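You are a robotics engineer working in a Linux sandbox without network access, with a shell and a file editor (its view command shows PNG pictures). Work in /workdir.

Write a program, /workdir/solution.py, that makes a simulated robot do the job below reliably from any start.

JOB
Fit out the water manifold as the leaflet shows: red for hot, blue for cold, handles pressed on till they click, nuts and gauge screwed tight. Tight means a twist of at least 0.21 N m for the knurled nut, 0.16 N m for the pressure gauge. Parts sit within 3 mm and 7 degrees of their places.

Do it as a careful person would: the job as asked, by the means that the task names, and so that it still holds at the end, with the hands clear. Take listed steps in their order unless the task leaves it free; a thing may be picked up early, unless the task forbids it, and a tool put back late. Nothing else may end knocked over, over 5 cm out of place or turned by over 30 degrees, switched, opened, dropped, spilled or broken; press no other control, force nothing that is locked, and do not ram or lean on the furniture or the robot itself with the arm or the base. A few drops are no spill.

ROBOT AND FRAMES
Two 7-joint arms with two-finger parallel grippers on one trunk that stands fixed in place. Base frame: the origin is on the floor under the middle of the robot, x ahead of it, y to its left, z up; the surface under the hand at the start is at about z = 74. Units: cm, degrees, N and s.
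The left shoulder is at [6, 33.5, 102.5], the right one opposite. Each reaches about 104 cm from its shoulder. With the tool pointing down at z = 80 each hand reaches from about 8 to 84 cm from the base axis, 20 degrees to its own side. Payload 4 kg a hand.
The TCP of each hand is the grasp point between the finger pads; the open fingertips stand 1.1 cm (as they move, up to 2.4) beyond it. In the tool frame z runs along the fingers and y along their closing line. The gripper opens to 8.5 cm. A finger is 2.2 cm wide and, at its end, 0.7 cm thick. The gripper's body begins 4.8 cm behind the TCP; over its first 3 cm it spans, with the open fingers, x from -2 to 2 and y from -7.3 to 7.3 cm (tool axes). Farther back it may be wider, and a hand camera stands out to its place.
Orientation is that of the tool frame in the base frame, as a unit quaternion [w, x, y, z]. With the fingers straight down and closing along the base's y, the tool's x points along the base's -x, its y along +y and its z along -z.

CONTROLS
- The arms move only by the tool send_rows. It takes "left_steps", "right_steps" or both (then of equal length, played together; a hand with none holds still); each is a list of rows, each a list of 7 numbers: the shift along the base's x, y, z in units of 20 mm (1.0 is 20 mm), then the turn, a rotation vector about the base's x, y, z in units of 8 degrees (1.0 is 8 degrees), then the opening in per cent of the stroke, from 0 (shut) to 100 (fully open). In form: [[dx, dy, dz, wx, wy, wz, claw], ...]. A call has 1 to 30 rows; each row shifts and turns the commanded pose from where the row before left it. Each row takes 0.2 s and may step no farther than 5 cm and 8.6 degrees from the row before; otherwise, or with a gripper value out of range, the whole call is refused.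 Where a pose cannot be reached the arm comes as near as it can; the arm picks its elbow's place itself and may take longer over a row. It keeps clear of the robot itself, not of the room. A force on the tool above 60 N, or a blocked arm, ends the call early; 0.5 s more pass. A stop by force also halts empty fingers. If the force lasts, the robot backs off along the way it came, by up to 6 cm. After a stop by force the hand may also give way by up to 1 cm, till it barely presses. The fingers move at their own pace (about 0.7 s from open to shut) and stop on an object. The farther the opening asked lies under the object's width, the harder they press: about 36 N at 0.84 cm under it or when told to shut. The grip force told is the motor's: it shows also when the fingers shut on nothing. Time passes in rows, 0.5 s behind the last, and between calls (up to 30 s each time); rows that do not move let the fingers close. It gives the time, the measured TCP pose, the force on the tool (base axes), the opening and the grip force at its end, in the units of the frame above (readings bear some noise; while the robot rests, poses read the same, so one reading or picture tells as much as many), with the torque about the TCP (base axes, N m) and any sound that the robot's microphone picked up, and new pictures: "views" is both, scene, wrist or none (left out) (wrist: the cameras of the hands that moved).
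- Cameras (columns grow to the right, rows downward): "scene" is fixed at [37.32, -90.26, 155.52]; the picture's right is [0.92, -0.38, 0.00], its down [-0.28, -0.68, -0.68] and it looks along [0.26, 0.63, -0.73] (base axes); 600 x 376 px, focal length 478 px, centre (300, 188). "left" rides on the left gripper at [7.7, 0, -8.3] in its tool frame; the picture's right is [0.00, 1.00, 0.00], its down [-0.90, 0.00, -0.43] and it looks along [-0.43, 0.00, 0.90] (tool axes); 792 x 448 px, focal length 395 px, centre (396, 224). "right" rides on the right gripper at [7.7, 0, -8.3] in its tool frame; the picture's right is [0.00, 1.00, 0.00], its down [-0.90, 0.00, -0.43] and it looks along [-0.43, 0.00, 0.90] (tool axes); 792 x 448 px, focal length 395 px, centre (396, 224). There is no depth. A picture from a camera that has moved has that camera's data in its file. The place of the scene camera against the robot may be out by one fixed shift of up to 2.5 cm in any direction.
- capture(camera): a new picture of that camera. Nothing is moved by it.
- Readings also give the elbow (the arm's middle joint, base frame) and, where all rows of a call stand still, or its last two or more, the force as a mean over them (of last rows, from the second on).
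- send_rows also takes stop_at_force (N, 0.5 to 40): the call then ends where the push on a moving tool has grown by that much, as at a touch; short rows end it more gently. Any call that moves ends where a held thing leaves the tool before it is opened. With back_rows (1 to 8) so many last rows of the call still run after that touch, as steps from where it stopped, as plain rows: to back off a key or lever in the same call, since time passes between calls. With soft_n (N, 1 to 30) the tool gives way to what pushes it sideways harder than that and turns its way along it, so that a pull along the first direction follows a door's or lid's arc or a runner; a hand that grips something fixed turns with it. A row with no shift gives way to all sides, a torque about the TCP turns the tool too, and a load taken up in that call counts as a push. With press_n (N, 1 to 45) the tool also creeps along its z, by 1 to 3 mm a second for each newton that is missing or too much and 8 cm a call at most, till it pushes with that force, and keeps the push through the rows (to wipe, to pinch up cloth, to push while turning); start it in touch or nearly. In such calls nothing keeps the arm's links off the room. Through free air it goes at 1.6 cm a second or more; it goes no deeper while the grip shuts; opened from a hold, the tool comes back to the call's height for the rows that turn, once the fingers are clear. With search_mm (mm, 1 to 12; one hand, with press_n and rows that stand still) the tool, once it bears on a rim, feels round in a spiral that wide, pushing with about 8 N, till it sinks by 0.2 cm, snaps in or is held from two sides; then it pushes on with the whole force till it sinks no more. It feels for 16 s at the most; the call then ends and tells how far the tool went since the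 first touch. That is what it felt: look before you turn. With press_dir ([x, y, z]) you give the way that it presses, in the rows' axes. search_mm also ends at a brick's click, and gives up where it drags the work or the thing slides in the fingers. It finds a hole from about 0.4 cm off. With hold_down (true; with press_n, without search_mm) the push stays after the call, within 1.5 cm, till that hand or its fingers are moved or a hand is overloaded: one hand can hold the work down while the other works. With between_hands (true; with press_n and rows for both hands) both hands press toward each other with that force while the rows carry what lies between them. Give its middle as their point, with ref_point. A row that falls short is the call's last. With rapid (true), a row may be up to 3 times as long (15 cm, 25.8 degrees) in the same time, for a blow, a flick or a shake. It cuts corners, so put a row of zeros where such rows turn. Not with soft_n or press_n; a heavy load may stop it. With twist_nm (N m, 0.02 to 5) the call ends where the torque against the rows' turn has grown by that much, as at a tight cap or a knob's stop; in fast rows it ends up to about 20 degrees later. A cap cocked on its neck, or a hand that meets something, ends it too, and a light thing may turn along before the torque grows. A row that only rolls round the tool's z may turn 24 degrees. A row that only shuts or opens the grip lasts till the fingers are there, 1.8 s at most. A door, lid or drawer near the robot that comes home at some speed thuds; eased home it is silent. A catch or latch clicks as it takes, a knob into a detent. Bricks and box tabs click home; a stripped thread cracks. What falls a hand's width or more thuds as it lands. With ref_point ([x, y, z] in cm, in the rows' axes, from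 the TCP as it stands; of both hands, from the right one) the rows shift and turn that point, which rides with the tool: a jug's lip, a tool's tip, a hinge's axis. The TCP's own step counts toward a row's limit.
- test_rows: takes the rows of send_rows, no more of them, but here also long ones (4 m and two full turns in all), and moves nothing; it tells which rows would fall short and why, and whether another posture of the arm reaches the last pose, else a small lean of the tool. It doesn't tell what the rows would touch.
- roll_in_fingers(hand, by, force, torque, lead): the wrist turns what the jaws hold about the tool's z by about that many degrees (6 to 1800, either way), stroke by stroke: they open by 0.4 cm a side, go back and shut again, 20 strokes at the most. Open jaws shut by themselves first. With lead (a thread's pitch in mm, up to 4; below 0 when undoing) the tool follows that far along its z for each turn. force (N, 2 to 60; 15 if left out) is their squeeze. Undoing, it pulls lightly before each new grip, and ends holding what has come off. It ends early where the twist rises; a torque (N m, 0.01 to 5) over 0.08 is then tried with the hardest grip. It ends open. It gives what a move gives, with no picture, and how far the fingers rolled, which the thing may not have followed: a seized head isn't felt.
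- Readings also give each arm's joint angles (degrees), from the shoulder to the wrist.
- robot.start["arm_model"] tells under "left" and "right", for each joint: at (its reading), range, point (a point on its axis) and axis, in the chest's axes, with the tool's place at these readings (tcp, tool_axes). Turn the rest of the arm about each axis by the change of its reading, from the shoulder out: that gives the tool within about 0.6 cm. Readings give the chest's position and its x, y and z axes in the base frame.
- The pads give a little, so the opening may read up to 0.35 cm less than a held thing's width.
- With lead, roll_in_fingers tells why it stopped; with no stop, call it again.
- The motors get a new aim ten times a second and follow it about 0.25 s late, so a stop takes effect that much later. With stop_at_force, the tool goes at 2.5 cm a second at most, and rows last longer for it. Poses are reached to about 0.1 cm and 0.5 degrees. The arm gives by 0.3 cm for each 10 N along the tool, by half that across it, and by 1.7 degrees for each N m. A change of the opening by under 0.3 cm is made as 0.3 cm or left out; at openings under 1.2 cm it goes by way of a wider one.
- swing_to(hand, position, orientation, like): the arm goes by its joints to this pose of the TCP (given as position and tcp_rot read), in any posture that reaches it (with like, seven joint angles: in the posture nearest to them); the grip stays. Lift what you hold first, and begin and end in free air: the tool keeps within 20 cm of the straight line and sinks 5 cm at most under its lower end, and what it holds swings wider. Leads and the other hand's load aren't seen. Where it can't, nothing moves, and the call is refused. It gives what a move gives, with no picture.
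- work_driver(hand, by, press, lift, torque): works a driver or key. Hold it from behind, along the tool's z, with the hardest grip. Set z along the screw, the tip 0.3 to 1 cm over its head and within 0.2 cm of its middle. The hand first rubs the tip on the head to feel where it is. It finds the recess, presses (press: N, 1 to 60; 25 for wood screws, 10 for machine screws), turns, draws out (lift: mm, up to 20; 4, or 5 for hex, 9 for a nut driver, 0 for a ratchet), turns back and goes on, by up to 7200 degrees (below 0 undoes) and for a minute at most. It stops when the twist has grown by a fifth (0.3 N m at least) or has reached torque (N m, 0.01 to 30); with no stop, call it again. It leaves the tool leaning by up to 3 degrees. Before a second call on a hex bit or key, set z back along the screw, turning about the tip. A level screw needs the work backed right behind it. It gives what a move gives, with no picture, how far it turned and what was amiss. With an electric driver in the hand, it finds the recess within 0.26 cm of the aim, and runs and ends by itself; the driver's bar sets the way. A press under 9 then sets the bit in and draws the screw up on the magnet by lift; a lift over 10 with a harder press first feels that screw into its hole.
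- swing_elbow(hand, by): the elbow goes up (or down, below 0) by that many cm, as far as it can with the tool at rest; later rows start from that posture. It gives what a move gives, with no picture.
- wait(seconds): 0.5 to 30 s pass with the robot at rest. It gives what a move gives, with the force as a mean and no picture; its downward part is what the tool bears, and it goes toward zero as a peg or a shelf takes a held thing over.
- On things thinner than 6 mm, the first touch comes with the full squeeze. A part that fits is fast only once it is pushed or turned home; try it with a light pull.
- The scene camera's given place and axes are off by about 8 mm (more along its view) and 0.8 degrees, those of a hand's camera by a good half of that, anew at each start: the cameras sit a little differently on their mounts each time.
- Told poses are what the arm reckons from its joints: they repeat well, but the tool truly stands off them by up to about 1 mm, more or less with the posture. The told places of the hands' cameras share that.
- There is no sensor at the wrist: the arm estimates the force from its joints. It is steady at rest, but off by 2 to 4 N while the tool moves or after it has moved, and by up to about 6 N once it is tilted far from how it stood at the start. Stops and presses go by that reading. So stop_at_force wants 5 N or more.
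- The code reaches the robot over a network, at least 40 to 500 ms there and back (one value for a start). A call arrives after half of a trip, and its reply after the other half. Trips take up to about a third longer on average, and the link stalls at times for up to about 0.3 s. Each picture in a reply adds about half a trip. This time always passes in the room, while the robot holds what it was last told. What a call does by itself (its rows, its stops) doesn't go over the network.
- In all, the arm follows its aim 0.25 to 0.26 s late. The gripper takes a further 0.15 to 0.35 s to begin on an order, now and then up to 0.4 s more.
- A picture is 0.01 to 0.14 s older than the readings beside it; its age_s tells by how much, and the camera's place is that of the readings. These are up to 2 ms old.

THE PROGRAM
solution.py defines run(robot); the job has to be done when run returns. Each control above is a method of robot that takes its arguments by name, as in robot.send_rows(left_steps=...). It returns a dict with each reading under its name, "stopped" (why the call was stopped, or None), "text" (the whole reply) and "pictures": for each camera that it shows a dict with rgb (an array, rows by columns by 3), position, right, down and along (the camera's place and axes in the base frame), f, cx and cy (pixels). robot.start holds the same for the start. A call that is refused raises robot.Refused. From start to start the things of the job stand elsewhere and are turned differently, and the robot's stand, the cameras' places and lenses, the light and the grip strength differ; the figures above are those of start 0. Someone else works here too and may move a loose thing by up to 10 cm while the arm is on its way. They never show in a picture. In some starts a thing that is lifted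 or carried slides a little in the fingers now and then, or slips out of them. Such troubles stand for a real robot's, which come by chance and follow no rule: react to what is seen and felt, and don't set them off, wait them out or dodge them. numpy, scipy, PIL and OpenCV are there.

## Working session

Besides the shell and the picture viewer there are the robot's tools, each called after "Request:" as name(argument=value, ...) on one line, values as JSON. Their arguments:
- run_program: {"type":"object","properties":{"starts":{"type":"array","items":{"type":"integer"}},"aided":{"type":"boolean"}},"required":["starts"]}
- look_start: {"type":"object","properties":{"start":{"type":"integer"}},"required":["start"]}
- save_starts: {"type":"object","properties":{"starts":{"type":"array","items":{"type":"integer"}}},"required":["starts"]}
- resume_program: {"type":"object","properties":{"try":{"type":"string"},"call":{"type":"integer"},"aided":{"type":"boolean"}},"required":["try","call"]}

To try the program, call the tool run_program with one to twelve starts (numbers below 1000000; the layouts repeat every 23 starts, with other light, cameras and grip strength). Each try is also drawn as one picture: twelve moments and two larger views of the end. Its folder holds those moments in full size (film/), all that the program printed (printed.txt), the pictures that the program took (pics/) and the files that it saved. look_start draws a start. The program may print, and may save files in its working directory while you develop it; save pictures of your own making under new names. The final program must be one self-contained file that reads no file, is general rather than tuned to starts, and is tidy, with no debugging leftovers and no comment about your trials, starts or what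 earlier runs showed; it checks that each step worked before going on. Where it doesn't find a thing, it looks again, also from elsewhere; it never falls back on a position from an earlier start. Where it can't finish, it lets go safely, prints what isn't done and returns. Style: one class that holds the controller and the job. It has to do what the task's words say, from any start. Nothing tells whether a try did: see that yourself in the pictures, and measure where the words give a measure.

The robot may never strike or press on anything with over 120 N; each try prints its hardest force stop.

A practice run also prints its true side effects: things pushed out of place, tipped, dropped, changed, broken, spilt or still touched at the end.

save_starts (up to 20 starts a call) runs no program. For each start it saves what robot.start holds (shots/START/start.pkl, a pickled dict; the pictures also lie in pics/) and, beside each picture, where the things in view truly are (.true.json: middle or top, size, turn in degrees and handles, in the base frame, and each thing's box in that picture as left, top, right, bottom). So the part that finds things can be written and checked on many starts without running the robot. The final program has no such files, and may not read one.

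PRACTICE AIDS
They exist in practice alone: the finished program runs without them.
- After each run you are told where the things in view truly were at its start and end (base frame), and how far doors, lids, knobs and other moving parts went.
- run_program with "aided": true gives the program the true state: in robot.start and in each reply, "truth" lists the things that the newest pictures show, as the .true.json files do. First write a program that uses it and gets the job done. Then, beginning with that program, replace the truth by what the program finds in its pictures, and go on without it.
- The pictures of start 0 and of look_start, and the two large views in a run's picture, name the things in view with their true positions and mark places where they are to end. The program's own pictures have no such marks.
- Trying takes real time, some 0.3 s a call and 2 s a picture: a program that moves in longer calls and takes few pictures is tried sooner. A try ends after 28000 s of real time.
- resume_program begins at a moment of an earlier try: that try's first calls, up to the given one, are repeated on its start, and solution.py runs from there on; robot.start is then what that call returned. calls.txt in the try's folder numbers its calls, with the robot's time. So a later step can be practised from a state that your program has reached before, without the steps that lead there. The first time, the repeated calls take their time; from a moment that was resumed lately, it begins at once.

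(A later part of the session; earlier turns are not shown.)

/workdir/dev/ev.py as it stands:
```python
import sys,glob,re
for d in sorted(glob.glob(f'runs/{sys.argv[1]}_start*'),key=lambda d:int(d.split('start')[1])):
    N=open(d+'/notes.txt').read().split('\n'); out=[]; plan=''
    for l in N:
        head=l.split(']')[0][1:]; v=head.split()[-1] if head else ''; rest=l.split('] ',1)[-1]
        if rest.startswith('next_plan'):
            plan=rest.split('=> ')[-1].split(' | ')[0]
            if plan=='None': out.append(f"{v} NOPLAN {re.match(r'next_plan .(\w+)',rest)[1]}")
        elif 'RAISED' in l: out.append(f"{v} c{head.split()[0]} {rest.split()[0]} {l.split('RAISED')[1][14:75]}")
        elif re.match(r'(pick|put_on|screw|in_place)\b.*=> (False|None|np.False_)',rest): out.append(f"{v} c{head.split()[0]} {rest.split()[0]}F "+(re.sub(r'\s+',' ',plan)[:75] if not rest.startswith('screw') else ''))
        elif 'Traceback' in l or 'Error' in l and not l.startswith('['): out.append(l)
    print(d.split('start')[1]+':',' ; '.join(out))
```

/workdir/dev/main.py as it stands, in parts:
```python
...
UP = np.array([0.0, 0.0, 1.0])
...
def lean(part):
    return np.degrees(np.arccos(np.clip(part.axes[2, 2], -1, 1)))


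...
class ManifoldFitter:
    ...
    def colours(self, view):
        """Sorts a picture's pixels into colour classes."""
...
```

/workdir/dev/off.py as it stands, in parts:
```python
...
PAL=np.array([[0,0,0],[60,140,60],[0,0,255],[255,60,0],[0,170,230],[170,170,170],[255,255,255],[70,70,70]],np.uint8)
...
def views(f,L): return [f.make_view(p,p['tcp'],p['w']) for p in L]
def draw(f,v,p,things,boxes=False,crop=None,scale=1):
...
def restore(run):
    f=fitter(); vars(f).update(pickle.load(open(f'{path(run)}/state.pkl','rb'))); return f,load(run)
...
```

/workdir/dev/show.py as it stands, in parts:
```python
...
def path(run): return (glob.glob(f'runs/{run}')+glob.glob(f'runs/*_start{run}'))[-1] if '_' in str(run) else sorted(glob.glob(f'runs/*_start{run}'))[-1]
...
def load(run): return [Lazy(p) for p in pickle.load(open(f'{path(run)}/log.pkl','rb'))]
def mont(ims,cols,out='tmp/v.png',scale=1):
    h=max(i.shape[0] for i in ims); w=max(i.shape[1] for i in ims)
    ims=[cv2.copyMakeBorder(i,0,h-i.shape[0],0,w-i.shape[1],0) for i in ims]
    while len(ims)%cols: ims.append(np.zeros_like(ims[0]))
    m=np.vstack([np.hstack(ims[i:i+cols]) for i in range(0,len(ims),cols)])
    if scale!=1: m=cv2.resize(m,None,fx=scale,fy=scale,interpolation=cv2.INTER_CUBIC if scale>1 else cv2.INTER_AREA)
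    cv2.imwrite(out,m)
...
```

Request:
run_program(starts=[230,231,232,233,235,236,237,239,240,241,243,248], aided=true)

```text
start 230: the program ran to its end; ended at 1367 s after 594 calls; force stops 0; side effects: none; picture: runs/022_start230/film.png
truly, at the start (base frame, cm): red pipe middle [55.5, -1.3, 78.1], turned -90.0 degrees; ferrule middle [63.4, -49.9, 74.5], turned -122.0 degrees; red pipe middle [65.5, -1.3, 78.1], turned -90.0 degrees; ferrule middle [82.1, -47.1, 74.5], turned 101.0 degrees; blue pipe middle [70.5, -1.3, 78.1], turned -90.0 degrees; ferrule middle [82.0, -37.5, 74.5], turned 114.0 degrees; blue pipe middle [60.5, -1.3, 78.1], turned -90.0 degrees; ferrule middle [56.4, -49.6, 74.5], turned -40.0 degrees; knurled nut middle [45.0, -0.1, 75.2], turned -54.0 degrees; red valve handle middle [50.7, -46.9, 74.8], turned 122.0 degrees; knurled nut middle [80.4, -10.1, 75.2], turned -111.0 degrees; red valve handle middle [77.5, -33.8, 74.8], turned -3.0 degrees; knurled nut middle [54.6, -21.7, 75.2], turned -166.0 degrees; blue valve handle middle [89.2, -56.9, 74.8], turned -50.0 degrees; knurled nut middle [55.8, -9.2, 75.2], turned -121.0 degrees; blue valve handle middle [49.6, -53.8, 74.8], turned 83.0 degrees
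truly, at the end (base frame, cm): blue pipe middle [62.5, -39.3, 82.2], turned -112.0 degrees; leg socket middle [55.5, 60.8, 75.8], turned -90.0 degrees; leg socket middle [55.5, 69.6, 75.8], turned -90.0 degrees

start 231: the program ran to its end; ended at 1616 s after 640 calls; force stops 0; side effects: none; picture: runs/022_start231/film.png
truly, at the start (base frame, cm): red pipe middle [50.5, 3.7, 78.1], turned -90.0 degrees; ferrule middle [42.1, -41.6, 74.5], turned 13.0 degrees; red pipe middle [60.5, 3.7, 78.1], turned -90.0 degrees; ferrule middle [52.5, -44.0, 74.5], turned -36.0 degrees; blue pipe middle [65.5, 3.7, 78.1], turned -90.0 degrees; ferrule middle [66.3, -44.4, 74.5], turned 70.0 degrees; blue pipe middle [55.5, 3.7, 78.1], turned -90.0 degrees; ferrule middle [50.2, -19.8, 74.5], turned 45.0 degrees; knurled nut middle [56.6, 10.9, 75.2], turned -39.0 degrees; red valve handle middle [87.9, -49.5, 74.8], turned -86.0 degrees; knurled nut middle [50.4, -38.1, 75.2], turned 159.0 degrees; red valve handle middle [72.7, -48.3, 74.8], turned -72.0 degrees; knurled nut middle [73.8, -34.2, 75.2], turned 103.0 degrees; blue valve handle middle [42.3, -53.8, 74.8], turned 10.0 degrees; knurled nut middle [73.2, -23.9, 75.2], turned 160.0 degrees; blue valve handle middle [56.4, -48.3, 74.8], turned 89.0 degrees
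truly, at the end (base frame, cm): red pipe middle [57.5, -12.7, 82.2], turned -137.0 degrees; red pipe middle [57.5, -19.3, 82.2], turned -90.0 degrees; ferrule middle [57.6, -12.7, 81.0], turned -37.0 degrees; blue pipe middle [57.6, -34.3, 82.2], turned -88.0 degrees; ferrule middle [57.5, -19.2, 81.0], turned 40.0 degrees; blue pipe middle [57.6, -27.7, 82.2], turned -87.0 degrees; ferrule middle [57.6, -34.3, 81.0], turned 74.0 degrees; knurled nut middle [57.5, -12.7, 80.7], turned -100.0 degrees; red valve handle middle [63.3, -19.3, 81.3], turned 90.0 degrees; knurled nut middle [57.5, -19.3, 80.7], turned -136.0 degrees; red valve handle middle [63.3, -12.7, 81.3], turned -90.0 degrees; knurled nut middle [57.5, -27.7, 80.7], turned 70.0 degrees; blue valve handle middle [63.3, -27.7, 81.3], turned -90.0 degrees; knurled nut middle [57.5, -34.3, 80.7], turned 119.0 degrees; blue valve handle middle [63.3, -34.3, 81.3], turned -90.0 degrees; pressure gauge middle [68.0, -23.5, 81.7], turned 155.0 degrees

start 232: the program ran to its end; ended at 1504 s after 630 calls; force stops 0; side effects: none; picture: runs/022_start232/film.png
truly, at the start (base frame, cm): red pipe middle [50.5, 3.7, 78.1], turned -90.0 degrees; ferrule middle [43.6, -28.6, 74.5], turned 35.0 degrees; red pipe middle [60.5, 3.7, 78.1], turned -90.0 degrees; ferrule middle [50.0, -35.1, 74.5], turned -120.0 degrees; blue pipe middle [65.5, 3.7, 78.1], turned -90.0 degrees; ferrule middle [74.2, -40.4, 74.5], turned -62.0 degrees; blue pipe middle [55.5, 3.7, 78.1], turned -90.0 degrees; ferrule middle [53.2, -50.8, 74.5], turned 75.0 degrees; knurled nut middle [45.2, -15.2, 75.2], turned -77.0 degrees; red valve handle middle [49.3, -41.3, 74.8], turned 48.0 degrees; knurled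 nut middle [57.7, 10.4, 75.2], turned 97.0 degrees; red valve handle middle [37.0, -42.0, 74.8], turned -163.0 degrees; knurled nut middle [73.4, -34.1, 75.2], turned 68.0 degrees; blue valve handle middle [62.2, -47.8, 74.8], turned -75.0 degrees; knurled nut middle [67.4, 10.3, 75.2], turned 16.0 degrees; blue valve handle middle [70.5, -47.8, 74.8], turned 133.0 degrees
truly, at the end (base frame, cm): red pipe middle [57.5, -12.7, 82.2], turned -135.0 degrees; ferrule middle [57.6, -34.3, 81.0], turned 35.0 degrees; red pipe middle [57.5, -19.3, 82.2], turned -89.0 degrees; ferrule middle [57.6, -27.7, 81.0], turned -76.0 degrees; blue pipe middle [57.5, -34.3, 82.2], turned -89.0 degrees; ferrule middle [57.6, -19.3, 81.0], turned -52.0 degrees; blue pipe middle [57.5, -27.7, 82.2], turned -92.0 degrees; knurled nut middle [57.5, -12.7, 80.7], turned -49.0 degrees; red valve handle middle [63.3, -12.7, 81.3], turned -90.0 degrees; knurled nut middle [57.5, -19.3, 80.7], turned 83.0 degrees; red valve handle middle [63.3, -19.3, 81.3], turned 90.0 degrees; knurled nut middle [57.5, -27.7, 80.7], turned 35.0 degrees; blue valve handle middle [63.3, -27.7, 81.3], turned -90.0 degrees; knurled nut middle [57.5, -34.3, 80.7], turned -2.0 degrees; blue valve handle middle [63.3, -34.3, 81.3], turned -90.0 degrees; pressure gauge middle [68.0, -23.5, 81.7], turned 75.0 degrees

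start 233: the program ran to its end; ended at 2039 s after 772 calls; force stops 0; side effects: none; picture: runs/022_start233/film.png
truly, at the start (base frame, cm): red pipe middle [55.5, 8.7, 78.1], turned -90.0 degrees; ferrule middle [54.0, -38.2, 74.5], turned 64.0 degrees; red pipe middle [65.5, 8.7, 78.1], turned -90.0 degrees; ferrule middle [48.5, -40.7, 74.5], turned -61.0 degrees; blue pipe middle [70.5, 8.7, 78.1], turned -90.0 degrees; ferrule middle [54.1, -14.8, 74.5], turned -130.0 degrees; blue pipe middle [60.5, 8.7, 78.1], turned -90.0 degrees; ferrule middle [60.1, -39.5, 74.5], turned 151.0 degrees; knurled nut middle [49.0, -8.9, 75.2], turned 155.0 degrees; red valve handle middle [35.1, -41.1, 74.8], turned -100.0 degrees; knurled nut middle [79.9, -23.5, 75.2], turned -77.0 degrees; red valve handle middle [78.9, -40.1, 74.8], turned -82.0 degrees; knurled nut middle [80.4, 0.4, 75.2], turned 16.0 degrees; blue valve handle middle [67.8, -38.2, 74.8], turned 160.0 degrees; knurled nut middle [47.5, 6.9, 75.2], turned -29.0 degrees; blue valve handle middle [65.3, -45.3, 74.8], turned -72.0 degrees
truly, at the end (base frame, cm): red pipe middle [62.5, -7.7, 82.2], turned -150.0 degrees; red pipe middle [62.5, -14.2, 82.2], turned -120.0 degrees; blue pipe middle [62.5, -29.3, 82.2], turned -119.0 degrees; ferrule middle [62.6, -29.2, 81.0], turned 169.0 degrees; blue pipe middle [62.5, -22.7, 82.2], turned -88.0 degrees; knurled nut middle [62.5, -7.7, 80.7], turned 151.0 degrees; red valve handle middle [68.3, -7.7, 81.3], turned 90.0 degrees; knurled nut middle [62.5, -22.7, 80.7], turned -110.0 degrees; red valve handle middle [68.3, -14.3, 81.3], turned 90.0 degrees; knurled nut middle [62.5, -29.3, 80.7], turned 24.0 degrees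; blue valve handle middle [68.3, -29.3, 81.3], turned -90.0 degrees; knurled nut middle [62.5, -14.3, 80.7], turned -32.0 degrees; blue valve handle middle [68.3, -22.7, 81.3], turned -90.0 degrees; pressure gauge middle [73.0, -18.5, 81.7], turned 7.0 degrees; locking pin middle [54.5, 33.4, 76.7], turned -90.0 degrees
Not done: the plain nut at [ 62.5 -29.2  81.2]

start 235: the program ran to its end; ended at 1392 s after 596 calls; force stops 0; side effects: none; picture: runs/022_start235/film.png
truly, at the start (base frame, cm): red pipe middle [55.5, 3.7, 78.1], turned -90.0 degrees; ferrule middle [59.1, -42.1, 74.5], turned 62.0 degrees; red pipe middle [65.5, 3.7, 78.1], turned -90.0 degrees; ferrule middle [43.5, -26.2, 74.5], turned 167.0 degrees; blue pipe middle [70.5, 3.7, 78.1], turned -90.0 degrees; ferrule middle [53.0, -12.9, 74.5], turned 21.0 degrees; blue pipe middle [60.5, 3.7, 78.1], turned -90.0 degrees; ferrule middle [72.0, -45.9, 74.5], turned -116.0 degrees; knurled nut middle [43.0, -2.4, 75.2], turned 63.0 degrees; red valve handle middle [49.7, -46.3, 74.8], turned -19.0 degrees; knurled nut middle [76.3, 11.1, 75.2], turned 115.0 degrees; red valve handle middle [47.9, -34.0, 74.8], turned -153.0 degrees; knurled nut middle [54.2, -27.7, 75.2], turned -89.0 degrees; blue valve handle middle [67.6, -51.9, 74.8], turned -149.0 degrees; knurled nut middle [81.2, -16.9, 75.2], turned 98.0 degrees; blue valve handle middle [79.1, -41.4, 74.8], turned -166.0 degrees
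truly, at the end (base frame, cm): red pipe middle [62.5, -12.7, 82.2], turned -135.0 degrees; ferrule middle [62.6, -27.7, 81.0], turned 124.0 degrees; red pipe middle [62.6, -19.3, 82.2], turned -90.0 degrees; ferrule middle [62.6, -34.3, 81.0], turned 160.0 degrees; blue pipe middle [62.5, -34.3, 82.2], turned -105.0 degrees; ferrule middle [62.6, -19.3, 81.0], turned 52.0 degrees; blue pipe middle [62.6, -27.7, 82.2], turned -88.0 degrees; ferrule middle [62.6, -12.7, 81.0], turned -116.0 degrees; knurled nut middle [62.5, -12.7, 80.7], turned 89.0 degrees; red valve handle middle [68.3, -12.7, 81.3], turned -90.0 degrees; knurled nut middle [62.5, -34.3, 80.7], turned 57.0 degrees; red valve handle middle [68.3, -19.3, 81.3], turned 90.0 degrees; knurled nut middle [62.5, -19.3, 80.7], turned -106.0 degrees; blue valve handle middle [68.3, -27.7, 81.3], turned -90.0 degrees; knurled nut middle [62.5, -27.7, 80.7], turned 64.0 degrees; blue valve handle middle [68.3, -34.3, 81.3], turned 90.0 degrees

start 236: the program ran to its end; ended at 1552 s after 620 calls; force stops 0; side effects: none; picture: runs/022_start236/film.png
truly, at the start (base frame, cm): red pipe middle [55.5, 8.7, 78.1], turned -90.0 degrees; ferrule middle [58.6, -38.3, 74.5], turned -8.0 degrees; red pipe middle [65.5, 8.7, 78.1], turned -90.0 degrees; ferrule middle [89.9, -44.3, 74.5], turned -47.0 degrees; blue pipe middle [70.5, 8.7, 78.1], turned -90.0 degrees; ferrule middle [80.1, -6.0, 74.5], turned 127.0 degrees; blue pipe middle [60.5, 8.7, 78.1], turned -90.0 degrees; ferrule middle [55.8, -18.5, 74.5], turned -164.0 degrees; knurled nut middle [54.2, -26.5, 75.2], turned -71.0 degrees; red valve handle middle [42.4, -28.4, 74.8], turned -87.0 degrees; knurled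 nut middle [49.6, -15.9, 75.2], turned 5.0 degrees; red valve handle middle [74.2, -38.8, 74.8], turned -162.0 degrees; knurled nut middle [67.7, 3.9, 75.2], turned -32.0 degrees; blue valve handle middle [65.3, -39.1, 74.8], turned -172.0 degrees; knurled nut middle [49.3, 8.9, 75.2], turned 169.0 degrees; blue valve handle middle [77.5, -49.3, 74.8], turned 32.0 degrees
truly, at the end (base frame, cm): red pipe middle [62.5, -7.7, 82.2], turned -158.0 degrees; red pipe middle [62.5, -14.3, 82.2], turned -118.0 degrees; blue pipe middle [62.5, -29.3, 82.2], turned -131.0 degrees; ferrule middle [62.5, -22.6, 81.0], turned 120.0 degrees; blue pipe middle [62.5, -22.7, 82.2], turned -86.0 degrees; ferrule middle [62.6, -14.3, 81.0], turned -149.0 degrees; knurled nut middle [62.5, -22.7, 80.7], turned -104.0 degrees; red valve handle middle [68.3, -7.7, 81.3], turned 90.0 degrees; knurled nut middle [62.5, -14.3, 80.7], turned 1.0 degrees; red valve handle middle [68.3, -14.3, 81.3], turned 90.0 degrees; knurled nut middle [62.5, -29.3, 80.7], turned -82.0 degrees; blue valve handle middle [68.3, -22.7, 81.3], turned 90.0 degrees; knurled nut middle [62.5, -7.7, 80.7], turned 148.0 degrees; blue valve handle middle [68.3, -29.3, 81.3], turned -90.0 degrees; pressure gauge middle [73.0, -18.5, 81.7], turned -42.0 degrees; locking pin middle [54.5, 33.4, 76.7], turned -90.0 degrees

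start 237: the program ran to its end; ended at 1494 s after 628 calls; force stops 0; side effects: none; picture: runs/022_start237/film.png
truly, at the start (base frame, cm): red pipe middle [50.5, 13.7, 78.1], turned -90.0 degrees; ferrule middle [49.6, -5.0, 74.5], turned -173.0 degrees; red pipe middle [60.5, 13.7, 78.1], turned -90.0 degrees; ferrule middle [49.1, -23.7, 74.5], turned 64.0 degrees; blue pipe middle [65.5, 13.7, 78.1], turned -90.0 degrees; ferrule middle [65.0, -44.0, 74.5], turned 144.0 degrees; blue pipe middle [55.5, 13.7, 78.1], turned -90.0 degrees; ferrule middle [44.1, -28.0, 74.5], turned -42.0 degrees; knurled nut middle [40.0, -7.0, 75.2], turned 56.0 degrees; red valve handle middle [52.7, -29.5, 74.8], turned 62.0 degrees; knurled nut middle [83.5, 14.6, 75.2], turned 31.0 degrees; red valve handle middle [61.7, -34.4, 74.8], turned -23.0 degrees; knurled nut middle [44.9, 6.3, 75.2], turned 102.0 degrees; blue valve handle middle [73.0, -40.4, 74.8], turned -9.0 degrees; knurled nut middle [66.7, 8.2, 75.2], turned 13.0 degrees; blue valve handle middle [75.7, -23.8, 74.8], turned -135.0 degrees
truly, at the end (base frame, cm): red pipe middle [57.5, -2.7, 82.2], turned -132.0 degrees; ferrule middle [57.5, -9.3, 81.0], turned 125.0 degrees; red pipe middle [57.5, -9.3, 82.2], turned -105.0 degrees; ferrule middle [57.6, -17.7, 81.0], turned 109.0 degrees; blue pipe middle [57.5, -24.3, 82.2], turned -105.0 degrees; blue pipe middle [57.5, -17.7, 82.2], turned -89.0 degrees; knurled nut middle [57.5, -2.7, 80.7], turned 82.0 degrees; red valve handle middle [63.3, -9.3, 81.3], turned -90.0 degrees; knurled nut middle [57.5, -24.3, 80.7], turned 59.0 degrees; red valve handle middle [63.3, -2.7, 81.3], turned -90.0 degrees; knurled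 nut middle [57.5, -9.3, 80.7], turned 87.0 degrees; blue valve handle middle [63.3, -17.7, 81.3], turned -90.0 degrees; knurled nut middle [57.5, -17.7, 80.7], turned -77.0 degrees; blue valve handle middle [63.3, -24.3, 81.3], turned -90.0 degrees; pressure gauge middle [68.0, -13.5, 81.7], turned 131.0 degrees; locking pin middle [49.5, 38.4, 76.7], turned -90.0 degrees

start 239: the program ran to its end; ended at 1771 s after 675 calls; force stops 0; side effects: none; picture: runs/022_start239/film.png
truly, at the start (base frame, cm): red pipe middle [55.5, 3.7, 78.1], turned -90.0 degrees; ferrule middle [61.5, -50.2, 74.5], turned 43.0 degrees; red pipe middle [65.5, 3.7, 78.1], turned -90.0 degrees; ferrule middle [46.0, -35.9, 74.5], turned 7.0 degrees; blue pipe middle [70.5, 3.7, 78.1], turned -90.0 degrees; ferrule middle [79.9, -13.3, 74.5], turned -170.0 degrees; blue pipe middle [60.5, 3.7, 78.1], turned -90.0 degrees; ferrule middle [52.6, -24.7, 74.5], turned 156.0 degrees; knurled nut middle [41.2, -7.8, 75.2], turned 55.0 degrees; red valve handle middle [56.2, -17.4, 74.8], turned 64.0 degrees; knurled nut middle [49.3, 3.3, 75.2], turned -23.0 degrees; red valve handle middle [63.8, -44.6, 74.8], turned -19.0 degrees; knurled nut middle [67.9, 10.7, 75.2], turned -118.0 degrees; blue valve handle middle [80.5, -29.8, 74.8], turned -38.0 degrees; knurled nut middle [79.1, -4.7, 75.2], turned 100.0 degrees; blue valve handle middle [50.3, -33.3, 74.8], turned 168.0 degrees
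truly, at the end (base frame, cm): red pipe middle [62.5, -12.7, 82.2], turned -135.0 degrees; red pipe middle [62.5, -19.3, 82.2], turned -90.0 degrees; blue pipe middle [62.5, -34.3, 82.2], turned -105.0 degrees; blue pipe middle [62.5, -27.7, 82.2], turned -90.0 degrees; ferrule middle [62.5, -19.2, 81.0], turned -129.0 degrees; knurled nut middle [62.5, -12.7, 80.7], turned 67.0 degrees; red valve handle middle [68.3, -19.3, 81.3], turned -90.0 degrees; knurled nut middle [62.5, -19.3, 80.7], turned -39.0 degrees; red valve handle middle [68.3, -12.7, 81.3], turned -90.0 degrees; knurled nut middle [62.5, -27.7, 80.7], turned 166.0 degrees; blue valve handle middle [68.3, -34.3, 81.3], turned -90.0 degrees; knurled nut middle [62.5, -34.3, 80.7], turned 83.0 degrees; blue valve handle middle [68.3, -27.7, 81.3], turned -90.0 degrees; pressure gauge middle [73.0, -23.5, 81.7], turned 15.0 degrees; leg socket middle [55.5, 65.8, 75.8], turned -90.0 degrees; leg socket middle [55.5, 74.6, 75.8], turned -90.0 degrees

start 240: the program ran to its end; ended at 1506 s after 609 calls; force stops 0; side effects: none; picture: runs/022_start240/film.png
truly, at the start (base frame, cm): red pipe middle [55.5, 3.7, 78.1], turned -90.0 degrees; ferrule middle [55.8, -43.4, 74.5], turned -158.0 degrees; red pipe middle [65.5, 3.7, 78.1], turned -90.0 degrees; ferrule middle [50.2, -40.3, 74.5], turned 66.0 degrees; blue pipe middle [70.5, 3.7, 78.1], turned -90.0 degrees; ferrule middle [79.2, -29.7, 74.5], turned 132.0 degrees; blue pipe middle [60.5, 3.7, 78.1], turned -90.0 degrees; ferrule middle [74.2, -44.4, 74.5], turned -100.0 degrees; knurled nut middle [51.3, -12.8, 75.2], turned 93.0 degrees; red valve handle middle [78.2, -47.7, 74.8], turned 178.0 degrees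; knurled nut middle [78.3, -5.3, 75.2], turned 98.0 degrees; red valve handle middle [68.5, -53.9, 74.8], turned 30.0 degrees; knurled nut middle [62.2, -3.3, 75.2], turned -31.0 degrees; blue valve handle middle [61.5, -44.7, 74.8], turned 22.0 degrees; knurled nut middle [51.4, -19.3, 75.2], turned 157.0 degrees; blue valve handle middle [56.0, -50.6, 74.8], turned 178.0 degrees
truly, at the end (base frame, cm): red pipe middle [62.5, -12.7, 82.2], turned -136.0 degrees; red pipe middle [62.5, -19.3, 82.2], turned -90.0 degrees; blue pipe middle [62.5, -34.3, 82.2], turned -107.0 degrees; blue pipe middle [62.6, -27.7, 82.2], turned -89.0 degrees; knurled nut middle [62.5, -27.7, 80.7], turned 92.0 degrees; red valve handle middle [68.3, -19.3, 81.3], turned -90.0 degrees; knurled nut middle [62.5, -34.3, 80.7], turned 95.0 degrees; red valve handle middle [68.3, -12.7, 81.3], turned -90.0 degrees; knurled nut middle [62.5, -12.7, 80.7], turned -3.0 degrees; blue valve handle middle [68.3, -34.3, 81.3], turned -90.0 degrees; knurled nut middle [62.5, -19.3, 80.7], turned -146.0 degrees; blue valve handle middle [68.3, -27.7, 81.3], turned 90.0 degrees; pressure gauge middle [73.0, -23.5, 81.7], turned -48.0 degrees; leg socket middle [55.5, 65.8, 75.8], turned -90.0 degrees; leg socket middle [55.5, 74.6, 75.8], turned -90.0 degrees

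start 241: the program ran to its end; ended at 1470 s after 607 calls; force stops 0; side effects: none; picture: runs/022_start241/film.png
truly, at the start (base frame, cm): red pipe middle [50.5, 3.7, 78.1], turned -90.0 degrees; ferrule middle [47.4, -26.9, 74.5], turned -119.0 degrees; red pipe middle [60.5, 3.7, 78.1], turned -90.0 degrees; ferrule middle [49.6, -46.0, 74.5], turned -23.0 degrees; blue pipe middle [65.5, 3.7, 78.1], turned -90.0 degrees; ferrule middle [44.3, -21.6, 74.5], turned -16.0 degrees; blue pipe middle [55.5, 3.7, 78.1], turned -90.0 degrees; ferrule middle [54.6, -44.1, 74.5], turned 162.0 degrees; knurled nut middle [55.8, 11.8, 75.2], turned -81.0 degrees; red valve handle middle [73.4, -19.5, 74.8], turned -23.0 degrees; knurled nut middle [35.6, -13.3, 75.2], turned 13.0 degrees; red valve handle middle [56.5, -50.2, 74.8], turned 14.0 degrees; knurled nut middle [73.6, -4.6, 75.2], turned 80.0 degrees; blue valve handle middle [50.3, -18.5, 74.8], turned 178.0 degrees; knurled nut middle [46.7, -2.9, 75.2], turned 84.0 degrees; blue valve handle middle [68.7, -46.8, 74.8], turned -79.0 degrees
truly, at the end (base frame, cm): red pipe middle [57.5, -12.7, 82.2], turned -135.0 degrees; ferrule middle [57.5, -27.7, 81.0], turned -150.0 degrees; red pipe middle [57.6, -19.3, 82.2], turned -92.0 degrees; blue pipe middle [57.6, -34.3, 82.2], turned -91.0 degrees; ferrule middle [57.6, -34.3, 81.0], turned -16.0 degrees; blue pipe middle [57.5, -27.7, 82.2], turned -89.0 degrees; knurled nut middle [57.5, -19.3, 80.7], turned -153.0 degrees; red valve handle middle [63.3, -19.3, 81.3], turned 90.0 degrees; knurled nut middle [57.5, -34.3, 80.7], turned 77.0 degrees; blue valve handle middle [63.3, -34.3, 81.3], turned -90.0 degrees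; knurled nut middle [57.5, -12.7, 80.7], turned 116.0 degrees; blue valve handle middle [63.3, -27.7, 81.3], turned -90.0 degrees; pressure gauge middle [68.0, -23.5, 81.7], turned -50.0 degrees; leg socket middle [50.5, 65.8, 75.8], turned -90.0 degrees; leg socket middle [50.5, 74.6, 75.8], turned -90.0 degrees; leg socket middle [59.3, 65.8, 75.8], turned -90.0 degrees

start 243: the program ran to its end; ended at 1809 s after 712 calls; force stops 0; side effects: none; picture: runs/022_start243/film.png
truly, at the start (base frame, cm): red pipe middle [50.5, 8.7, 78.1], turned -90.0 degrees; ferrule middle [49.6, -13.8, 74.5], turned 163.0 degrees; red pipe middle [60.5, 8.7, 78.1], turned -90.0 degrees; ferrule middle [72.6, -36.6, 74.5], turned -156.0 degrees; blue pipe middle [65.5, 8.7, 78.1], turned -90.0 degrees; ferrule middle [81.8, -43.0, 74.5], turned -63.0 degrees; blue pipe middle [55.5, 8.7, 78.1], turned -90.0 degrees; ferrule middle [75.9, -28.1, 74.5], turned -7.0 degrees; knurled nut middle [43.8, 10.1, 75.2], turned 31.0 degrees; red valve handle middle [47.5, -37.0, 74.8], turned 79.0 degrees; knurled nut middle [48.3, -4.7, 75.2], turned 141.0 degrees; red valve handle middle [71.3, -42.3, 74.8], turned 59.0 degrees; knurled nut middle [75.0, -1.3, 75.2], turned -31.0 degrees; blue valve handle middle [47.6, -22.1, 74.8], turned 37.0 degrees; knurled nut middle [76.2, 7.0, 75.2], turned 177.0 degrees; blue valve handle middle [58.7, -37.0, 74.8], turned 176.0 degrees
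truly, at the end (base frame, cm): 
Not done: the plain gauge at [ 68.  -18.6  82.2]

start 248: the program ran to its end; ended at 1912 s after 762 calls; force stops 0; side effects: none; picture: runs/022_start248/film.png
truly, at the start (base frame, cm): red pipe middle [50.5, 13.7, 78.1], turned -90.0 degrees; ferrule middle [81.1, -35.1, 74.5], turned -117.0 degrees; red pipe middle [60.5, 13.7, 78.1], turned -90.0 degrees; ferrule middle [63.9, -36.2, 74.5], turned 131.0 degrees; blue pipe middle [65.5, 13.7, 78.1], turned -90.0 degrees; ferrule middle [50.6, -37.4, 74.5], turned 110.0 degrees; blue pipe middle [55.5, 13.7, 78.1], turned -90.0 degrees; ferrule middle [59.3, -44.1, 74.5], turned 156.0 degrees; knurled nut middle [53.0, 5.5, 75.2], turned -2.0 degrees; red valve handle middle [91.2, -41.0, 74.8], turned -115.0 degrees; knurled nut middle [74.6, -2.2, 75.2], turned -173.0 degrees; red valve handle middle [83.7, -42.7, 74.8], turned -172.0 degrees; knurled nut middle [70.6, 5.7, 75.2], turned 124.0 degrees; blue valve handle middle [43.7, -40.6, 74.8], turned 84.0 degrees; knurled nut middle [45.8, 7.2, 75.2], turned 63.0 degrees; blue valve handle middle [73.7, -18.1, 74.8], turned 125.0 degrees
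truly, at the end (base frame, cm): red pipe middle [57.5, -2.7, 82.2], turned -150.0 degrees; ferrule middle [57.6, -24.3, 81.0], turned 2.0 degrees; red pipe middle [57.5, -9.3, 82.2], turned -105.0 degrees; blue pipe middle [57.5, -24.3, 82.2], turned -120.0 degrees; blue pipe middle [57.5, -17.7, 82.2], turned -90.0 degrees; knurled nut middle [57.5, -2.7, 80.7], turned 26.0 degrees; red valve handle middle [63.3, -9.3, 81.3], turned 90.0 degrees; knurled nut middle [57.5, -24.3, 80.7], turned -161.0 degrees; red valve handle middle [63.3, -2.7, 81.3], turned -90.0 degrees; knurled nut middle [57.5, -17.7, 80.7], turned 47.0 degrees; knurled nut middle [57.5, -9.3, 80.7], turned 105.0 degrees; blue valve handle middle [63.3, -24.3, 81.3], turned -90.0 degrees; pressure gauge middle [68.0, -13.5, 81.7], turned -93.0 degrees; locking pin middle [49.5, 38.4, 76.7], turned -90.0 degrees; locking pin middle [49.5, 33.8, 76.7], turned -90.0 degrees; locking pin middle [49.5, 29.2, 76.7], turned -90.0 degrees
Not done: the plain nut at [ 57.5 -24.3  81.2]
```

```bash
cd /workdir; python dev/ev.py 022; cat > dev/fin.py <<'E'
# final state of a batch from the truth beside the last four pictures
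import sys,glob; sys.path.insert(0,'dev')
from show import *
WANT={'handle':(4,81.3),'gauge':(1,81.7),' pipe':(4,82.2),'nut':(4,80.7)}
for d in sorted(glob.glob(f'runs/{sys.argv[1]}_start*'),key=lambda d:int(d.split('start')[1])):
    L=load(d[5:]); T=[]
    for p in L[::-1]:
        if p['name']!='end': break
        for t in p.get('truth') or []:
            if not any(t['name']==u['name'] and np.linalg.norm(np.subtract(t['centre'],u['centre']))<0.5 for u in T): T.append(t)
    bad=[]
    for k,(n,z) in WANT.items():
        ts=[t for t in T if k in t['name']]
        ok=[t for t in ts if abs(t['centre'][2]-z)<0.05 and t['tilt']<3 and (k!='handle' or abs(abs(t['yaw'])-90)<4)]
        if len(ok)!=n: bad.append((k,len(ok),[(t['centre'],t['tilt'],t['yaw']) for t in ts if t not in ok]))
    bad+=[('ferrule',t['centre']) for t in T if 'ferrule' in t['name'] and abs(t['centre'][2]-81)>0.15]
    print(d.split('start')[1],bad or 'ok',end=' | ')
E
python dev/fin.py 022
```

```text
230: v27 c150 set_down 'the part slipped out of the fingers')
231: v50 c377 put_on 'the part slipped out of the fingers')
232: 
233: v54 c606 in_placeF <fit nut[ 67.01 -41.79 75.21] l0 s0.86 hold[210. 0.] sk0 as0 -> [ 62.5 -29. ; v57 NOPLAN nut ; v87 NOPLAN nut ; v117 NOPLAN nut ; v117 NOPLAN nut ; v147 NOPLAN nut ; v177 NOPLAN nut
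235: 
236: v19 c91 set_down 'the part slipped out of the fingers') ; v27 c149 set_down 'the part slipped out of the fingers') ; v57 NOPLAN nut
237: 
239: 
240: v40 c326 pickF <fit ferrule[ 55.83 -43.36 74.5 ] l0 s0.77 hold[180. 0.] sk0 as0 -> [ 62.5 
241: 
243: v29 c209 put_on 'the part slipped out of the fingers') ; v32 NOPLAN gauge ; v45 NOPLAN gauge ; v57 NOPLAN gauge ; v62 c293 put_on 'the part slipped out of the fingers') ; v83 c537 pickF <fit nut[43.77 10.07 75.2 ] l0 s0.86 hold[225. 0.] sk0 as0 -> [ 57.5 -22.8  ; v91 NOPLAN gauge ; v103 NOPLAN gauge ; v115 NOPLAN gauge
248: v56 c610 in_placeF <fit nut[74.58 -2.17 75.2 ] l0 s0.90 hold[195. -12.] sk0 as0 -> [ 57.2 -24. ; v59 NOPLAN nut ; v86 NOPLAN nut ; v113 NOPLAN nut ; v113 NOPLAN nut ; v140 NOPLAN nut ; v167 NOPLAN nut
230 [('gauge', 0, [])] | 231 [('gauge', 0, [])] | 232 ok | 233 [('gauge', 0, [])] | 235 [('gauge', 0, [])] | 236 [('gauge', 0, [])] | 237 [('gauge', 0, [])] | 239 [('gauge', 0, [])] | 240 [('gauge', 0, [])] | 241 [('gauge', 0, [])] | 243 [('gauge', 0, []), (' pipe', 3, [([57.5, -29.3, 82.2], 180, 83.0)])] | 248 [('gauge', 0, [])] | 
```

```bash
cd /workdir; grep "^\[" runs/022_start243/notes.txt | cut -c1-210 | sed -n '/v27\]/,/v64\]/p' | grep -v "install\|press"; python - <<'E'
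exec(open('dev/off.py').read())
ims=[]
for run,i in (('022_start233',53),('022_start248',55)):
    f,L=restore(run); v=views(f,[L[i]])[0]; c=v.tcp-8.5*UP
    ims.append(draw(f,v,L[i],[],crop=(c,4.5,300),scale=2)); ims.append(draw(f,v,{'rgb':PAL[f.colours(v)][:,:,::-1]},[],crop=(c,4.5,300),scale=2))
f,L=restore('022_start243'); V=views(f,L[28:33])
for p in L[29:45]:
    g=[t for t in p['truth'] if 'gauge' in t['name']]
    if g: print(g[0]); break
c=np.array(g[0]['centre'])
for v,p in zip(V[1:],L[29:33]): ims.append(draw(f,v,p,[],crop=(c,7,300),scale=2))
mont(ims,4); print(f.manifold.centre)
E
```

```text
[188 t444 v27] pick  => True | tcp [ 67.26 -44.81  77.8 ] w 0.99
[197 t460 v27] put_on  => True | tcp [ 63.35 -29.32  83.78] w 0.99
[200 t464 v28] in_place (handle[ 63.31 -29.35  81.3 ] l0) => True | tcp [ 63.38 -29.29  89.74] w 1.68
[200 t464 v28] next_plan (gauge[ 68.02 -18.55  82.2 ] l0) => <fit gauge[ 76.1  -14.07  76.3 ] l0 s0.86 hold[180.  -8.] sk0 as0 -> [ 67.9 -18.6  84.6][180.  -8.]> | tcp [ 63.38 -29.29  89.74] w 1.68
[207 t477 v29] pick  => True | tcp [ 75.93 -14.07  78.64] w 4.89
[209 t480 v29] put_on (gauge[ 68.02 -18.55  82.2 ] l0,([ 67.88 -18.55  84.56],180.00,-8.00)) RAISED RuntimeError('the part slipped out of the fingers')
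[211 t482 v29] recover (the part slipped out of the fingers) => None | tcp [ 67.8  -18.61  92.37] w 3.49
[215 t493 v32] look_around ([ 67.86 -18.6   86.35]) => (ferrule[75.74 -9.53 74.5 ] l0 s0.65,ferrule[49.55  6.77 75.09] l90 s0.54,ferrule[75.47 -7.96 75.09] l90 s0.52,gauge[73.92 -9.94 76.3 ] l180 s0.49) | tcp [
[215 t493 v32] next_plan (gauge[ 68.02 -18.55  82.2 ] l0) => None | tcp [ 64.7  -15.05  93.5 ] w 8.53
[229 t533 v44] clear_up  => None | tcp [ 59.53 -18.59  93.09] w 8.53
[229 t533 v44] look_everywhere (0.66) => None | tcp [ 59.53 -18.59  93.09] w 8.53
[229 t533 v44] next_plan (gauge[ 68.02 -18.55  82.2 ] l0) => <shift nut[74.96 -1.41 75.2 ] l0 s0.90 hold[195. -12.] sk0 as0 -> [58.   1.3 77.1][220. -12.]> | tcp [ 59.53 -18.59  93.09] w 8.53
[236 t554 v45] pick  => True | tcp [74.68 -1.42 77.11] w 3.16
[241 t564 v45] set_down  => None | tcp [57.9   1.36 76.91] w 4.35
[241 t564 v45] next_plan (gauge[ 68.02 -18.55  82.2 ] l0) => None | tcp [57.9   1.36 76.91] w 4.35
[255 t632 v57] clear_up  => None | tcp [ 59.52 -18.68  92.89] w 8.48
[255 t632 v57] look_everywhere (0.52) => None | tcp [ 59.52 -18.68  92.89] w 8.48
[255 t632 v57] next_plan (gauge[ 68.02 -18.55  82.2 ] l0) => None | tcp [ 59.52 -18.68  92.89] w 8.48
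[255 t632 v57] next_plan (pipe[57.49 -7.75 82.2 ] l0) => <fit pipe[50.57  8.53 78.1 ] l0 s0.87 hold[165.   0.] sk0 as0 -> [57.5 -7.8 85.6][180.  -0.]> | tcp [ 59.52 -18.68  92.89] w 8.48
[263 t652 v58] pick  => True | tcp [50.67  8.67 81.5 ] w 1.55
[269 t662 v58] put_on  => True | tcp [57.56 -7.74 85.74] w 1.55
[272 t667 v59] in_place (pipe[57.49 -7.75 82.2 ] l0) => True | tcp [57.52 -7.77 90.67] w 2.24
[272 t667 v59] next_plan (pipe[ 57.49 -14.35  82.2 ] l0) => <fit pipe[60.48  8.58 78.1 ] l0 s0.96 hold[180.   0.] sk0 as0 -> [ 57.5 -14.4  85.6][180.  -0.]> | tcp [57.52 -7.77 90.67] w 2.24
[277 t676 v60] pick  => True | tcp [60.58  8.67 81.48] w 1.6
[281 t684 v60] put_on  => True | tcp [ 57.51 -14.34  85.56] w 1.6
[284 t689 v61] in_place (pipe[ 57.49 -14.35  82.2 ] l0) => True | tcp [ 57.53 -14.28  90.64] w 2.37
[284 t689 v61] next_plan (pipe[ 57.49 -22.75  82.2 ] l0) => <fit pipe[55.51  8.64 78.1 ] l0 s0.90 hold[180.   0.] sk0 as0 -> [ 57.5 -22.8  85.6][180.   0.]> | tcp [ 57.53 -14.28  90.64] w 2.37
[291 t701 v62] pick  => True | tcp [55.59  8.63 81.5 ] w 1.6
[293 t705 v62] put_on (pipe[ 57.49 -22.75  82.2 ] l0,([ 57.49 -22.75  85.57],180.00,0.00)) RAISED RuntimeError('the part slipped out of the fingers')
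[295 t708 v62] recover (the part slipped out of the fingers) => None | tcp [ 57.51 -22.74  94.65] w 0.6
[298 t717 v65] look_around ([ 57.52 -22.77  88.58]) => (ferrule[58.99  6.55 74.5 ] l0 s0.31) | tcp [ 54.4  -19.15  93.62] w 8.53
[298 t717 v65] next_plan (pipe[ 57.49 -22.75  82.2 ] l0) => <fit pipe[65.48  8.63 78.1 ] l0 s0.82 hold[225.  -8.] sk0 as0 -> [ 57.3 -22.8  85.6][180.  -8.]> | tcp [ 54.4  -19.15  93.62] w 8.53
[304 t728 v66] pick  => True | tcp [65.43  8.54 81.5 ] w 1.6
[308 t737 v66] put_on  => True | tcp [ 57.34 -22.78  85.6 ] w 1.6
[311 t742 v67] in_place (pipe[ 57.49 -22.75  82.2 ] l0) => True | tcp [ 57.48 -22.81  90.67] w 2.32
[311 t742 v67] next_plan (pipe[ 57.49 -29.35  82.2 ] l0) => <lay pipe[ 47.26 -34.07  74.8 ] l90 s0.80 hold[166.   0.] sk0 as0 -> [ 48.8 -38.3  76.5][160.   0.]> | tcp [ 57.48 -22.81  90.67] w 2.32
[317 t752 v68] pick  => True | tcp [ 49.01 -34.49  76.51] w 1.55
[322 t759 v68] set_down  => None | tcp [ 48.75 -38.26  76.36] w 2.72
[322 t759 v68] next_plan (pipe[ 57.49 -29.35  82.2 ] l0) => <fit pipe[ 46.75 -37.55  74.8 ] l90 s0.88 hold[160.  39.] sk0 as0 -> [ 57.  -31.2  85.1][255. -51.]> | tcp [ 48.75 -38.26  76.36] w 2.72
[329 t772 v69] pick  => True | tcp [ 49.47 -38.47  76.67] w 1.6
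[335 t786 v69] put_on  => True | tcp [ 57.01 -31.17  85.28] w 1.6
[338 t792 v70] in_place (pipe[ 57.49 -29.35  82.2 ] l0) => True | tcp [ 57.54 -29.33  90.71] w 2.32
[338 t792 v70] next_plan (ferrule[57.49 -7.75 81.  ] l0) => <fit ferrule[ 72.57 -36.73  74.5 ] l0 s0.90 hold[165.   0.] sk0 as0 -> [57.5 -7.8 83. ][180.  -0.]> | tcp [ 57.54 -29.33  90.71] w 2.32
[345 t805 v71] pick  => True | tcp [ 72.44 -36.71  76.55] w 2.24
[351 t820 v71] put_on  => True | tcp [57.49 -7.74 83.04] w 2.24
[354 t824 v72] in_place (ferrule[57.49 -7.75 81.  ] l0) => True | tcp [57.47 -7.75 89.58] w 2.93
[354 t824 v72] next_plan (ferrule[ 57.49 -14.35  81.  ] l0) => <fit ferrule[ 49.56 -13.81  74.5 ] l0 s0.88 hold[135.   0.] sk0 as0 -> [ 57.5 -14.4  83. ][180.   0.]> | tcp [57.47 -7.75 89.58] w 2.93
[361 t836 v73] pick  => True | tcp [ 49.6  -13.82  76.55] w 2.2
[365 t847 v73] put_on  => True | tcp [ 57.5  -14.38  83.03] w 2.2
[368 t851 v74] in_place (ferrule[ 57.49 -14.35  81.  ] l0) => True | tcp [ 57.54 -14.3   89.38] w 2.88
[368 t851 v74] next_plan (ferrule[ 57.49 -22.75  81.  ] l0) => <fit ferrule[ 75.95 -28.13  74.5 ] l0 s0.90 hold[225.  -4.] sk0 as0 -> [ 57.9 -22.8  83.1][180.  -4.]> | tcp [ 57.54 -14.3   89.38] w 2.88
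[373 t861 v75] pick  => True | tcp [ 76.07 -27.85  76.61] w 2.11
[377 t872 v75] put_on  => True | tcp [ 57.88 -22.74  83.13] w 2.11
[380 t876 v76] in_place (ferrule[ 57.49 -22.75  81.  ] l0) => True | tcp [ 57.46 -22.7   89.49] w 2.84
[380 t876 v76] next_plan (ferrule[ 57.49 -29.35  81.  ] l0) => <fit ferrule[ 81.84 -43.09  74.5 ] l0 s0.84 hold[225. -24.] sk0 as0 -> [ 57.3 -29.2  83.3][135. -24.]> | tcp [ 57.46 -22.7   89.49] w 2.84
[387 t890 v77] pick  => True | tcp [ 81.67 -43.35  76.72] w 2.24
[391 t903 v77] put_on  => True | tcp [ 57.36 -29.22  83.23] w 2.24
[394 t908 v78] in_place (ferrule[ 57.49 -29.35  81.  ] l0) => True | tcp [ 57.49 -29.36  89.47] w 2.93
[394 t908 v78] next_plan (nut[57.49 -7.75 81.2 ] l0) => <fit nut[58.06  1.43 75.2 ] l0 s0.72 hold[165.   0.] sk0 as0 -> [57.5 -7.8 83.3][210.   0.]> | tcp [ 57.49 -29.36  89.47] w 2.93
[401 t921 v79] pick  => True | tcp [58.05  1.48 77.33] w 3.12
[405 t932 v79] put_on  => True | tcp [57.46 -7.77 83.35] w 3.08
[472 t1134 v79] screw  => True | tcp [57.52 -7.71 82.81] w 3.72
[474 t1138 v80] in_place (nut[57.49 -7.75 80.7 ] l0) => True | tcp [57.57 -7.8  89.15] w 3.72
[474 t1138 v80] next_plan (nut[ 57.49 -14.35  81.2 ] l0) => <fit nut[48.34 -4.78 75.2 ] l0 s0.90 hold[240.   0.] sk0 as0 -> [ 57.5 -14.4  83.3][210.  -0.]> | tcp [57.57 -7.8  89.15] w 3.72
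[481 t1150 v81] pick  => True | tcp [48.33 -4.79 77.36] w 3.12
[486 t1162 v81] put_on  => True | tcp [ 57.44 -14.37  83.39] w 3.12
[534 t1313 v81] screw  => True | tcp [ 57.53 -14.33  82.8 ] w 3.72
[536 t1316 v82] in_place (nut[ 57.49 -14.35  80.7 ] l0) => True | tcp [ 57.51 -14.34  89.27] w 3.72
[536 t1316 v82] next_plan (nut[ 57.49 -22.75  81.2 ] l0) => <fit nut[43.77 10.07 75.2 ] l0 s0.86 hold[225.   0.] sk0 as0 -> [ 57.5 -22.8  83.3][210.  -0.]> | tcp [ 57.51 -14.34  89.27] w 3.72
[537 t1319 v83] pick  => False | tcp [43.76 10.03 79.78] w 4.72
[540 t1329 v86] look_around ([43.77 10.07 75.2 ]) => (ferrule[68.48  9.98 75.09] l90 s0.66,nut[64.8  23.5  75.58] l90 s0.59,ferrule[60.36 10.23 75.09] l90 s0.41,nut[56.56 22.   75.58] l90 s0.39) | tcp [39.14 11
[540 t1329 v86] next_plan (nut[ 57.49 -22.75  81.2 ] l0) => <fit nut[41.12 17.1  75.2 ] l0 s0.91 hold[285.   0.] sk0 as0 -> [ 57.5 -22.8  83.3][210.  -0.]> | tcp [39.14 11.14 93.48] w 8.53
[546 t1340 v87] pick  => True | tcp [41.18 17.1  77.33] w 3.16
[552 t1356 v87] put_on  => True | tcp [ 57.45 -22.75  83.25] w 3.12
[607 t1507 v87] screw  => True | tcp [ 57.53 -22.7   82.73] w 3.79
[609 t1510 v88] in_place (nut[ 57.49 -22.75  80.7 ] l0) => True | tcp [ 57.54 -22.69  89.23] w 3.79
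[609 t1510 v88] next_plan (nut[ 57.49 -29.35  81.2 ] l0) => <lay nut[76.15  6.94 75.2 ] l0 s0.88 hold[170. -24.] sk0 as-0.6 -> [64.3  1.7 77. ][180. -24.]> | tcp [ 57.54 -22.69  89.23] w 3.79
[616 t1524 v89] pick  => True | tcp [76.13  6.93 76.96] w 3.12
[622 t1534 v89] set_down  => None | tcp [64.37  1.76 76.97] w 4.33
[622 t1534 v89] next_plan (nut[ 57.49 -29.35  81.2 ] l0) => <fit nut[64.34  1.76 75.2 ] l0 s0.75 hold[165.   0.] sk0 as0 -> [ 57.5 -29.4  83.3][210.   0.]> | tcp [64.37  1.76 76.97] w 4.33
[631 t1549 v90] pick  => True | tcp [64.29  1.73 77.36] w 3.12
[636 t1562 v90] put_on  => True | tcp [ 57.44 -29.34  83.38] w 3.12
[676 t1690 v90] screw  => True | tcp [ 57.5  -29.35  82.84] w 3.79
[678 t1693 v91] in_place (nut[ 57.49 -29.35  80.7 ] l0) => True | tcp [ 57.41 -29.35  89.16] w 3.79
[678 t1693 v91] next_plan (gauge[ 68.02 -18.55  82.2 ] l0) => None | tcp [ 57.41 -29.35  89.16] w 3.79
[691 t1732 v103] clear_up  => None | tcp [ 59.52 -18.63  93.05] w 8.53
[691 t1732 v103] look_everywhere (0.66) => None | tcp [ 59.52 -18.63  93.05] w 8.53
[691 t1732 v103] next_plan (gauge[ 68.02 -18.55  82.2 ] l0) => None | tcp [ 59.52 -18.63  93.05] w 8.53
[705 t1777 v115] clear_up  => None | tcp [ 59.41 -18.67  93.05] w 8.53
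[705 t1777 v115] look_everywhere (0.52) => None | tcp [ 59.41 -18.67  93.05] w 8.53
[705 t1777 v115] next_plan (gauge[ 68.02 -18.55  82.2 ] l0) => None | tcp [ 59.41 -18.67  93.05] w 8.53Traceback (most recent call last):
  File "<stdin>", line 10, in <module>
IndexError: list index out of range
```

View /workdir/tmp/v.png

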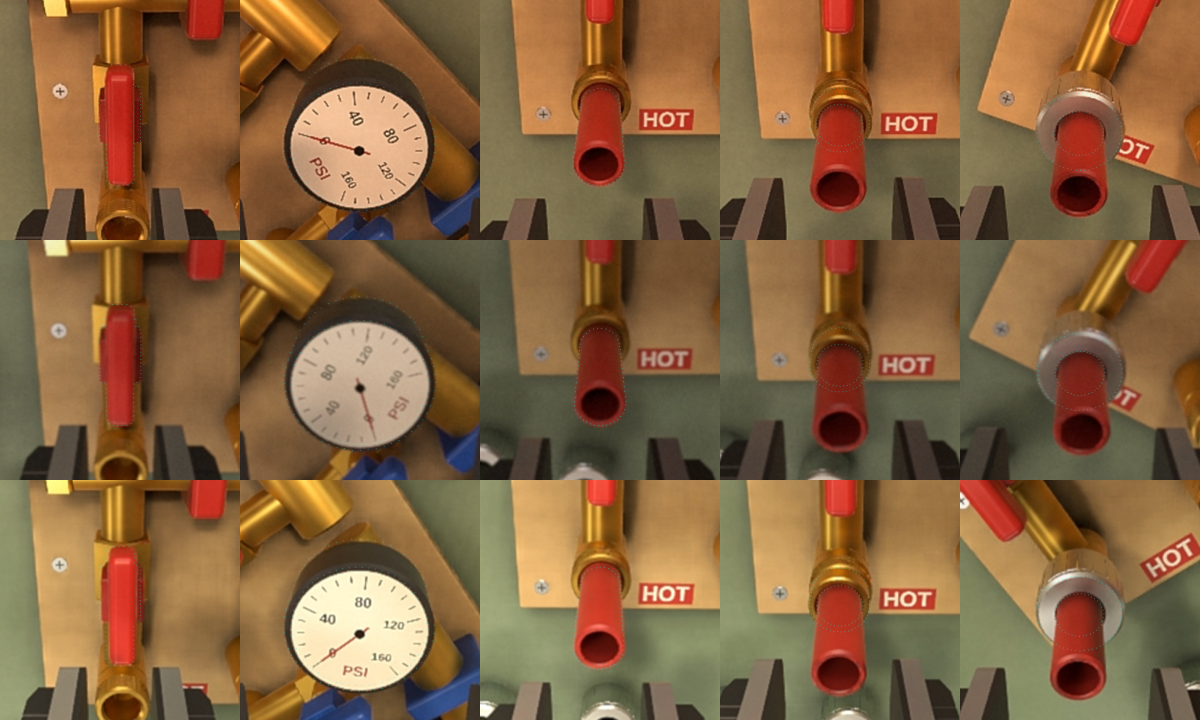

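```bash
cd /workdir; python - <<'E'
exec(open('dev/off.py').read())
ims=[]
for run,i in (('022_start233',53),('022_start248',55)):
    f,L=restore(run); v=views(f,[L[i]])[0]; c=v.tcp-8.5*UP
    ims.append(draw(f,v,L[i],[],crop=(c,4.5,300),scale=2)); ims.append(draw(f,v,{'rgb':PAL[f.colours(v)][:,:,::-1]},[],crop=(c,4.5,300),scale=2))
f,L=restore('022_start243'); 
c=np.array([74,-9,76.])
for i in (29,30,31,41,42,43,44,56):
    p=L[i]; v=views(f,[p])[0]
    ims.append(draw(f,v,p,[q for q in L[45]['loose'] if q.kind=='gauge'],crop=(c,7,300),scale=2))
mont(ims,4); print(f.manifold.centre,[(q.centre,lean(q),q.score,q.level) for q in L[45]['loose'] if q.kind=='gauge'])
E
```

```text
[ 57.49 -18.55  74.  ] [(array([74.83, -9.63, 76.3 ]), np.float64(179.9999973001307), 0.9587324450177878, True)]
```

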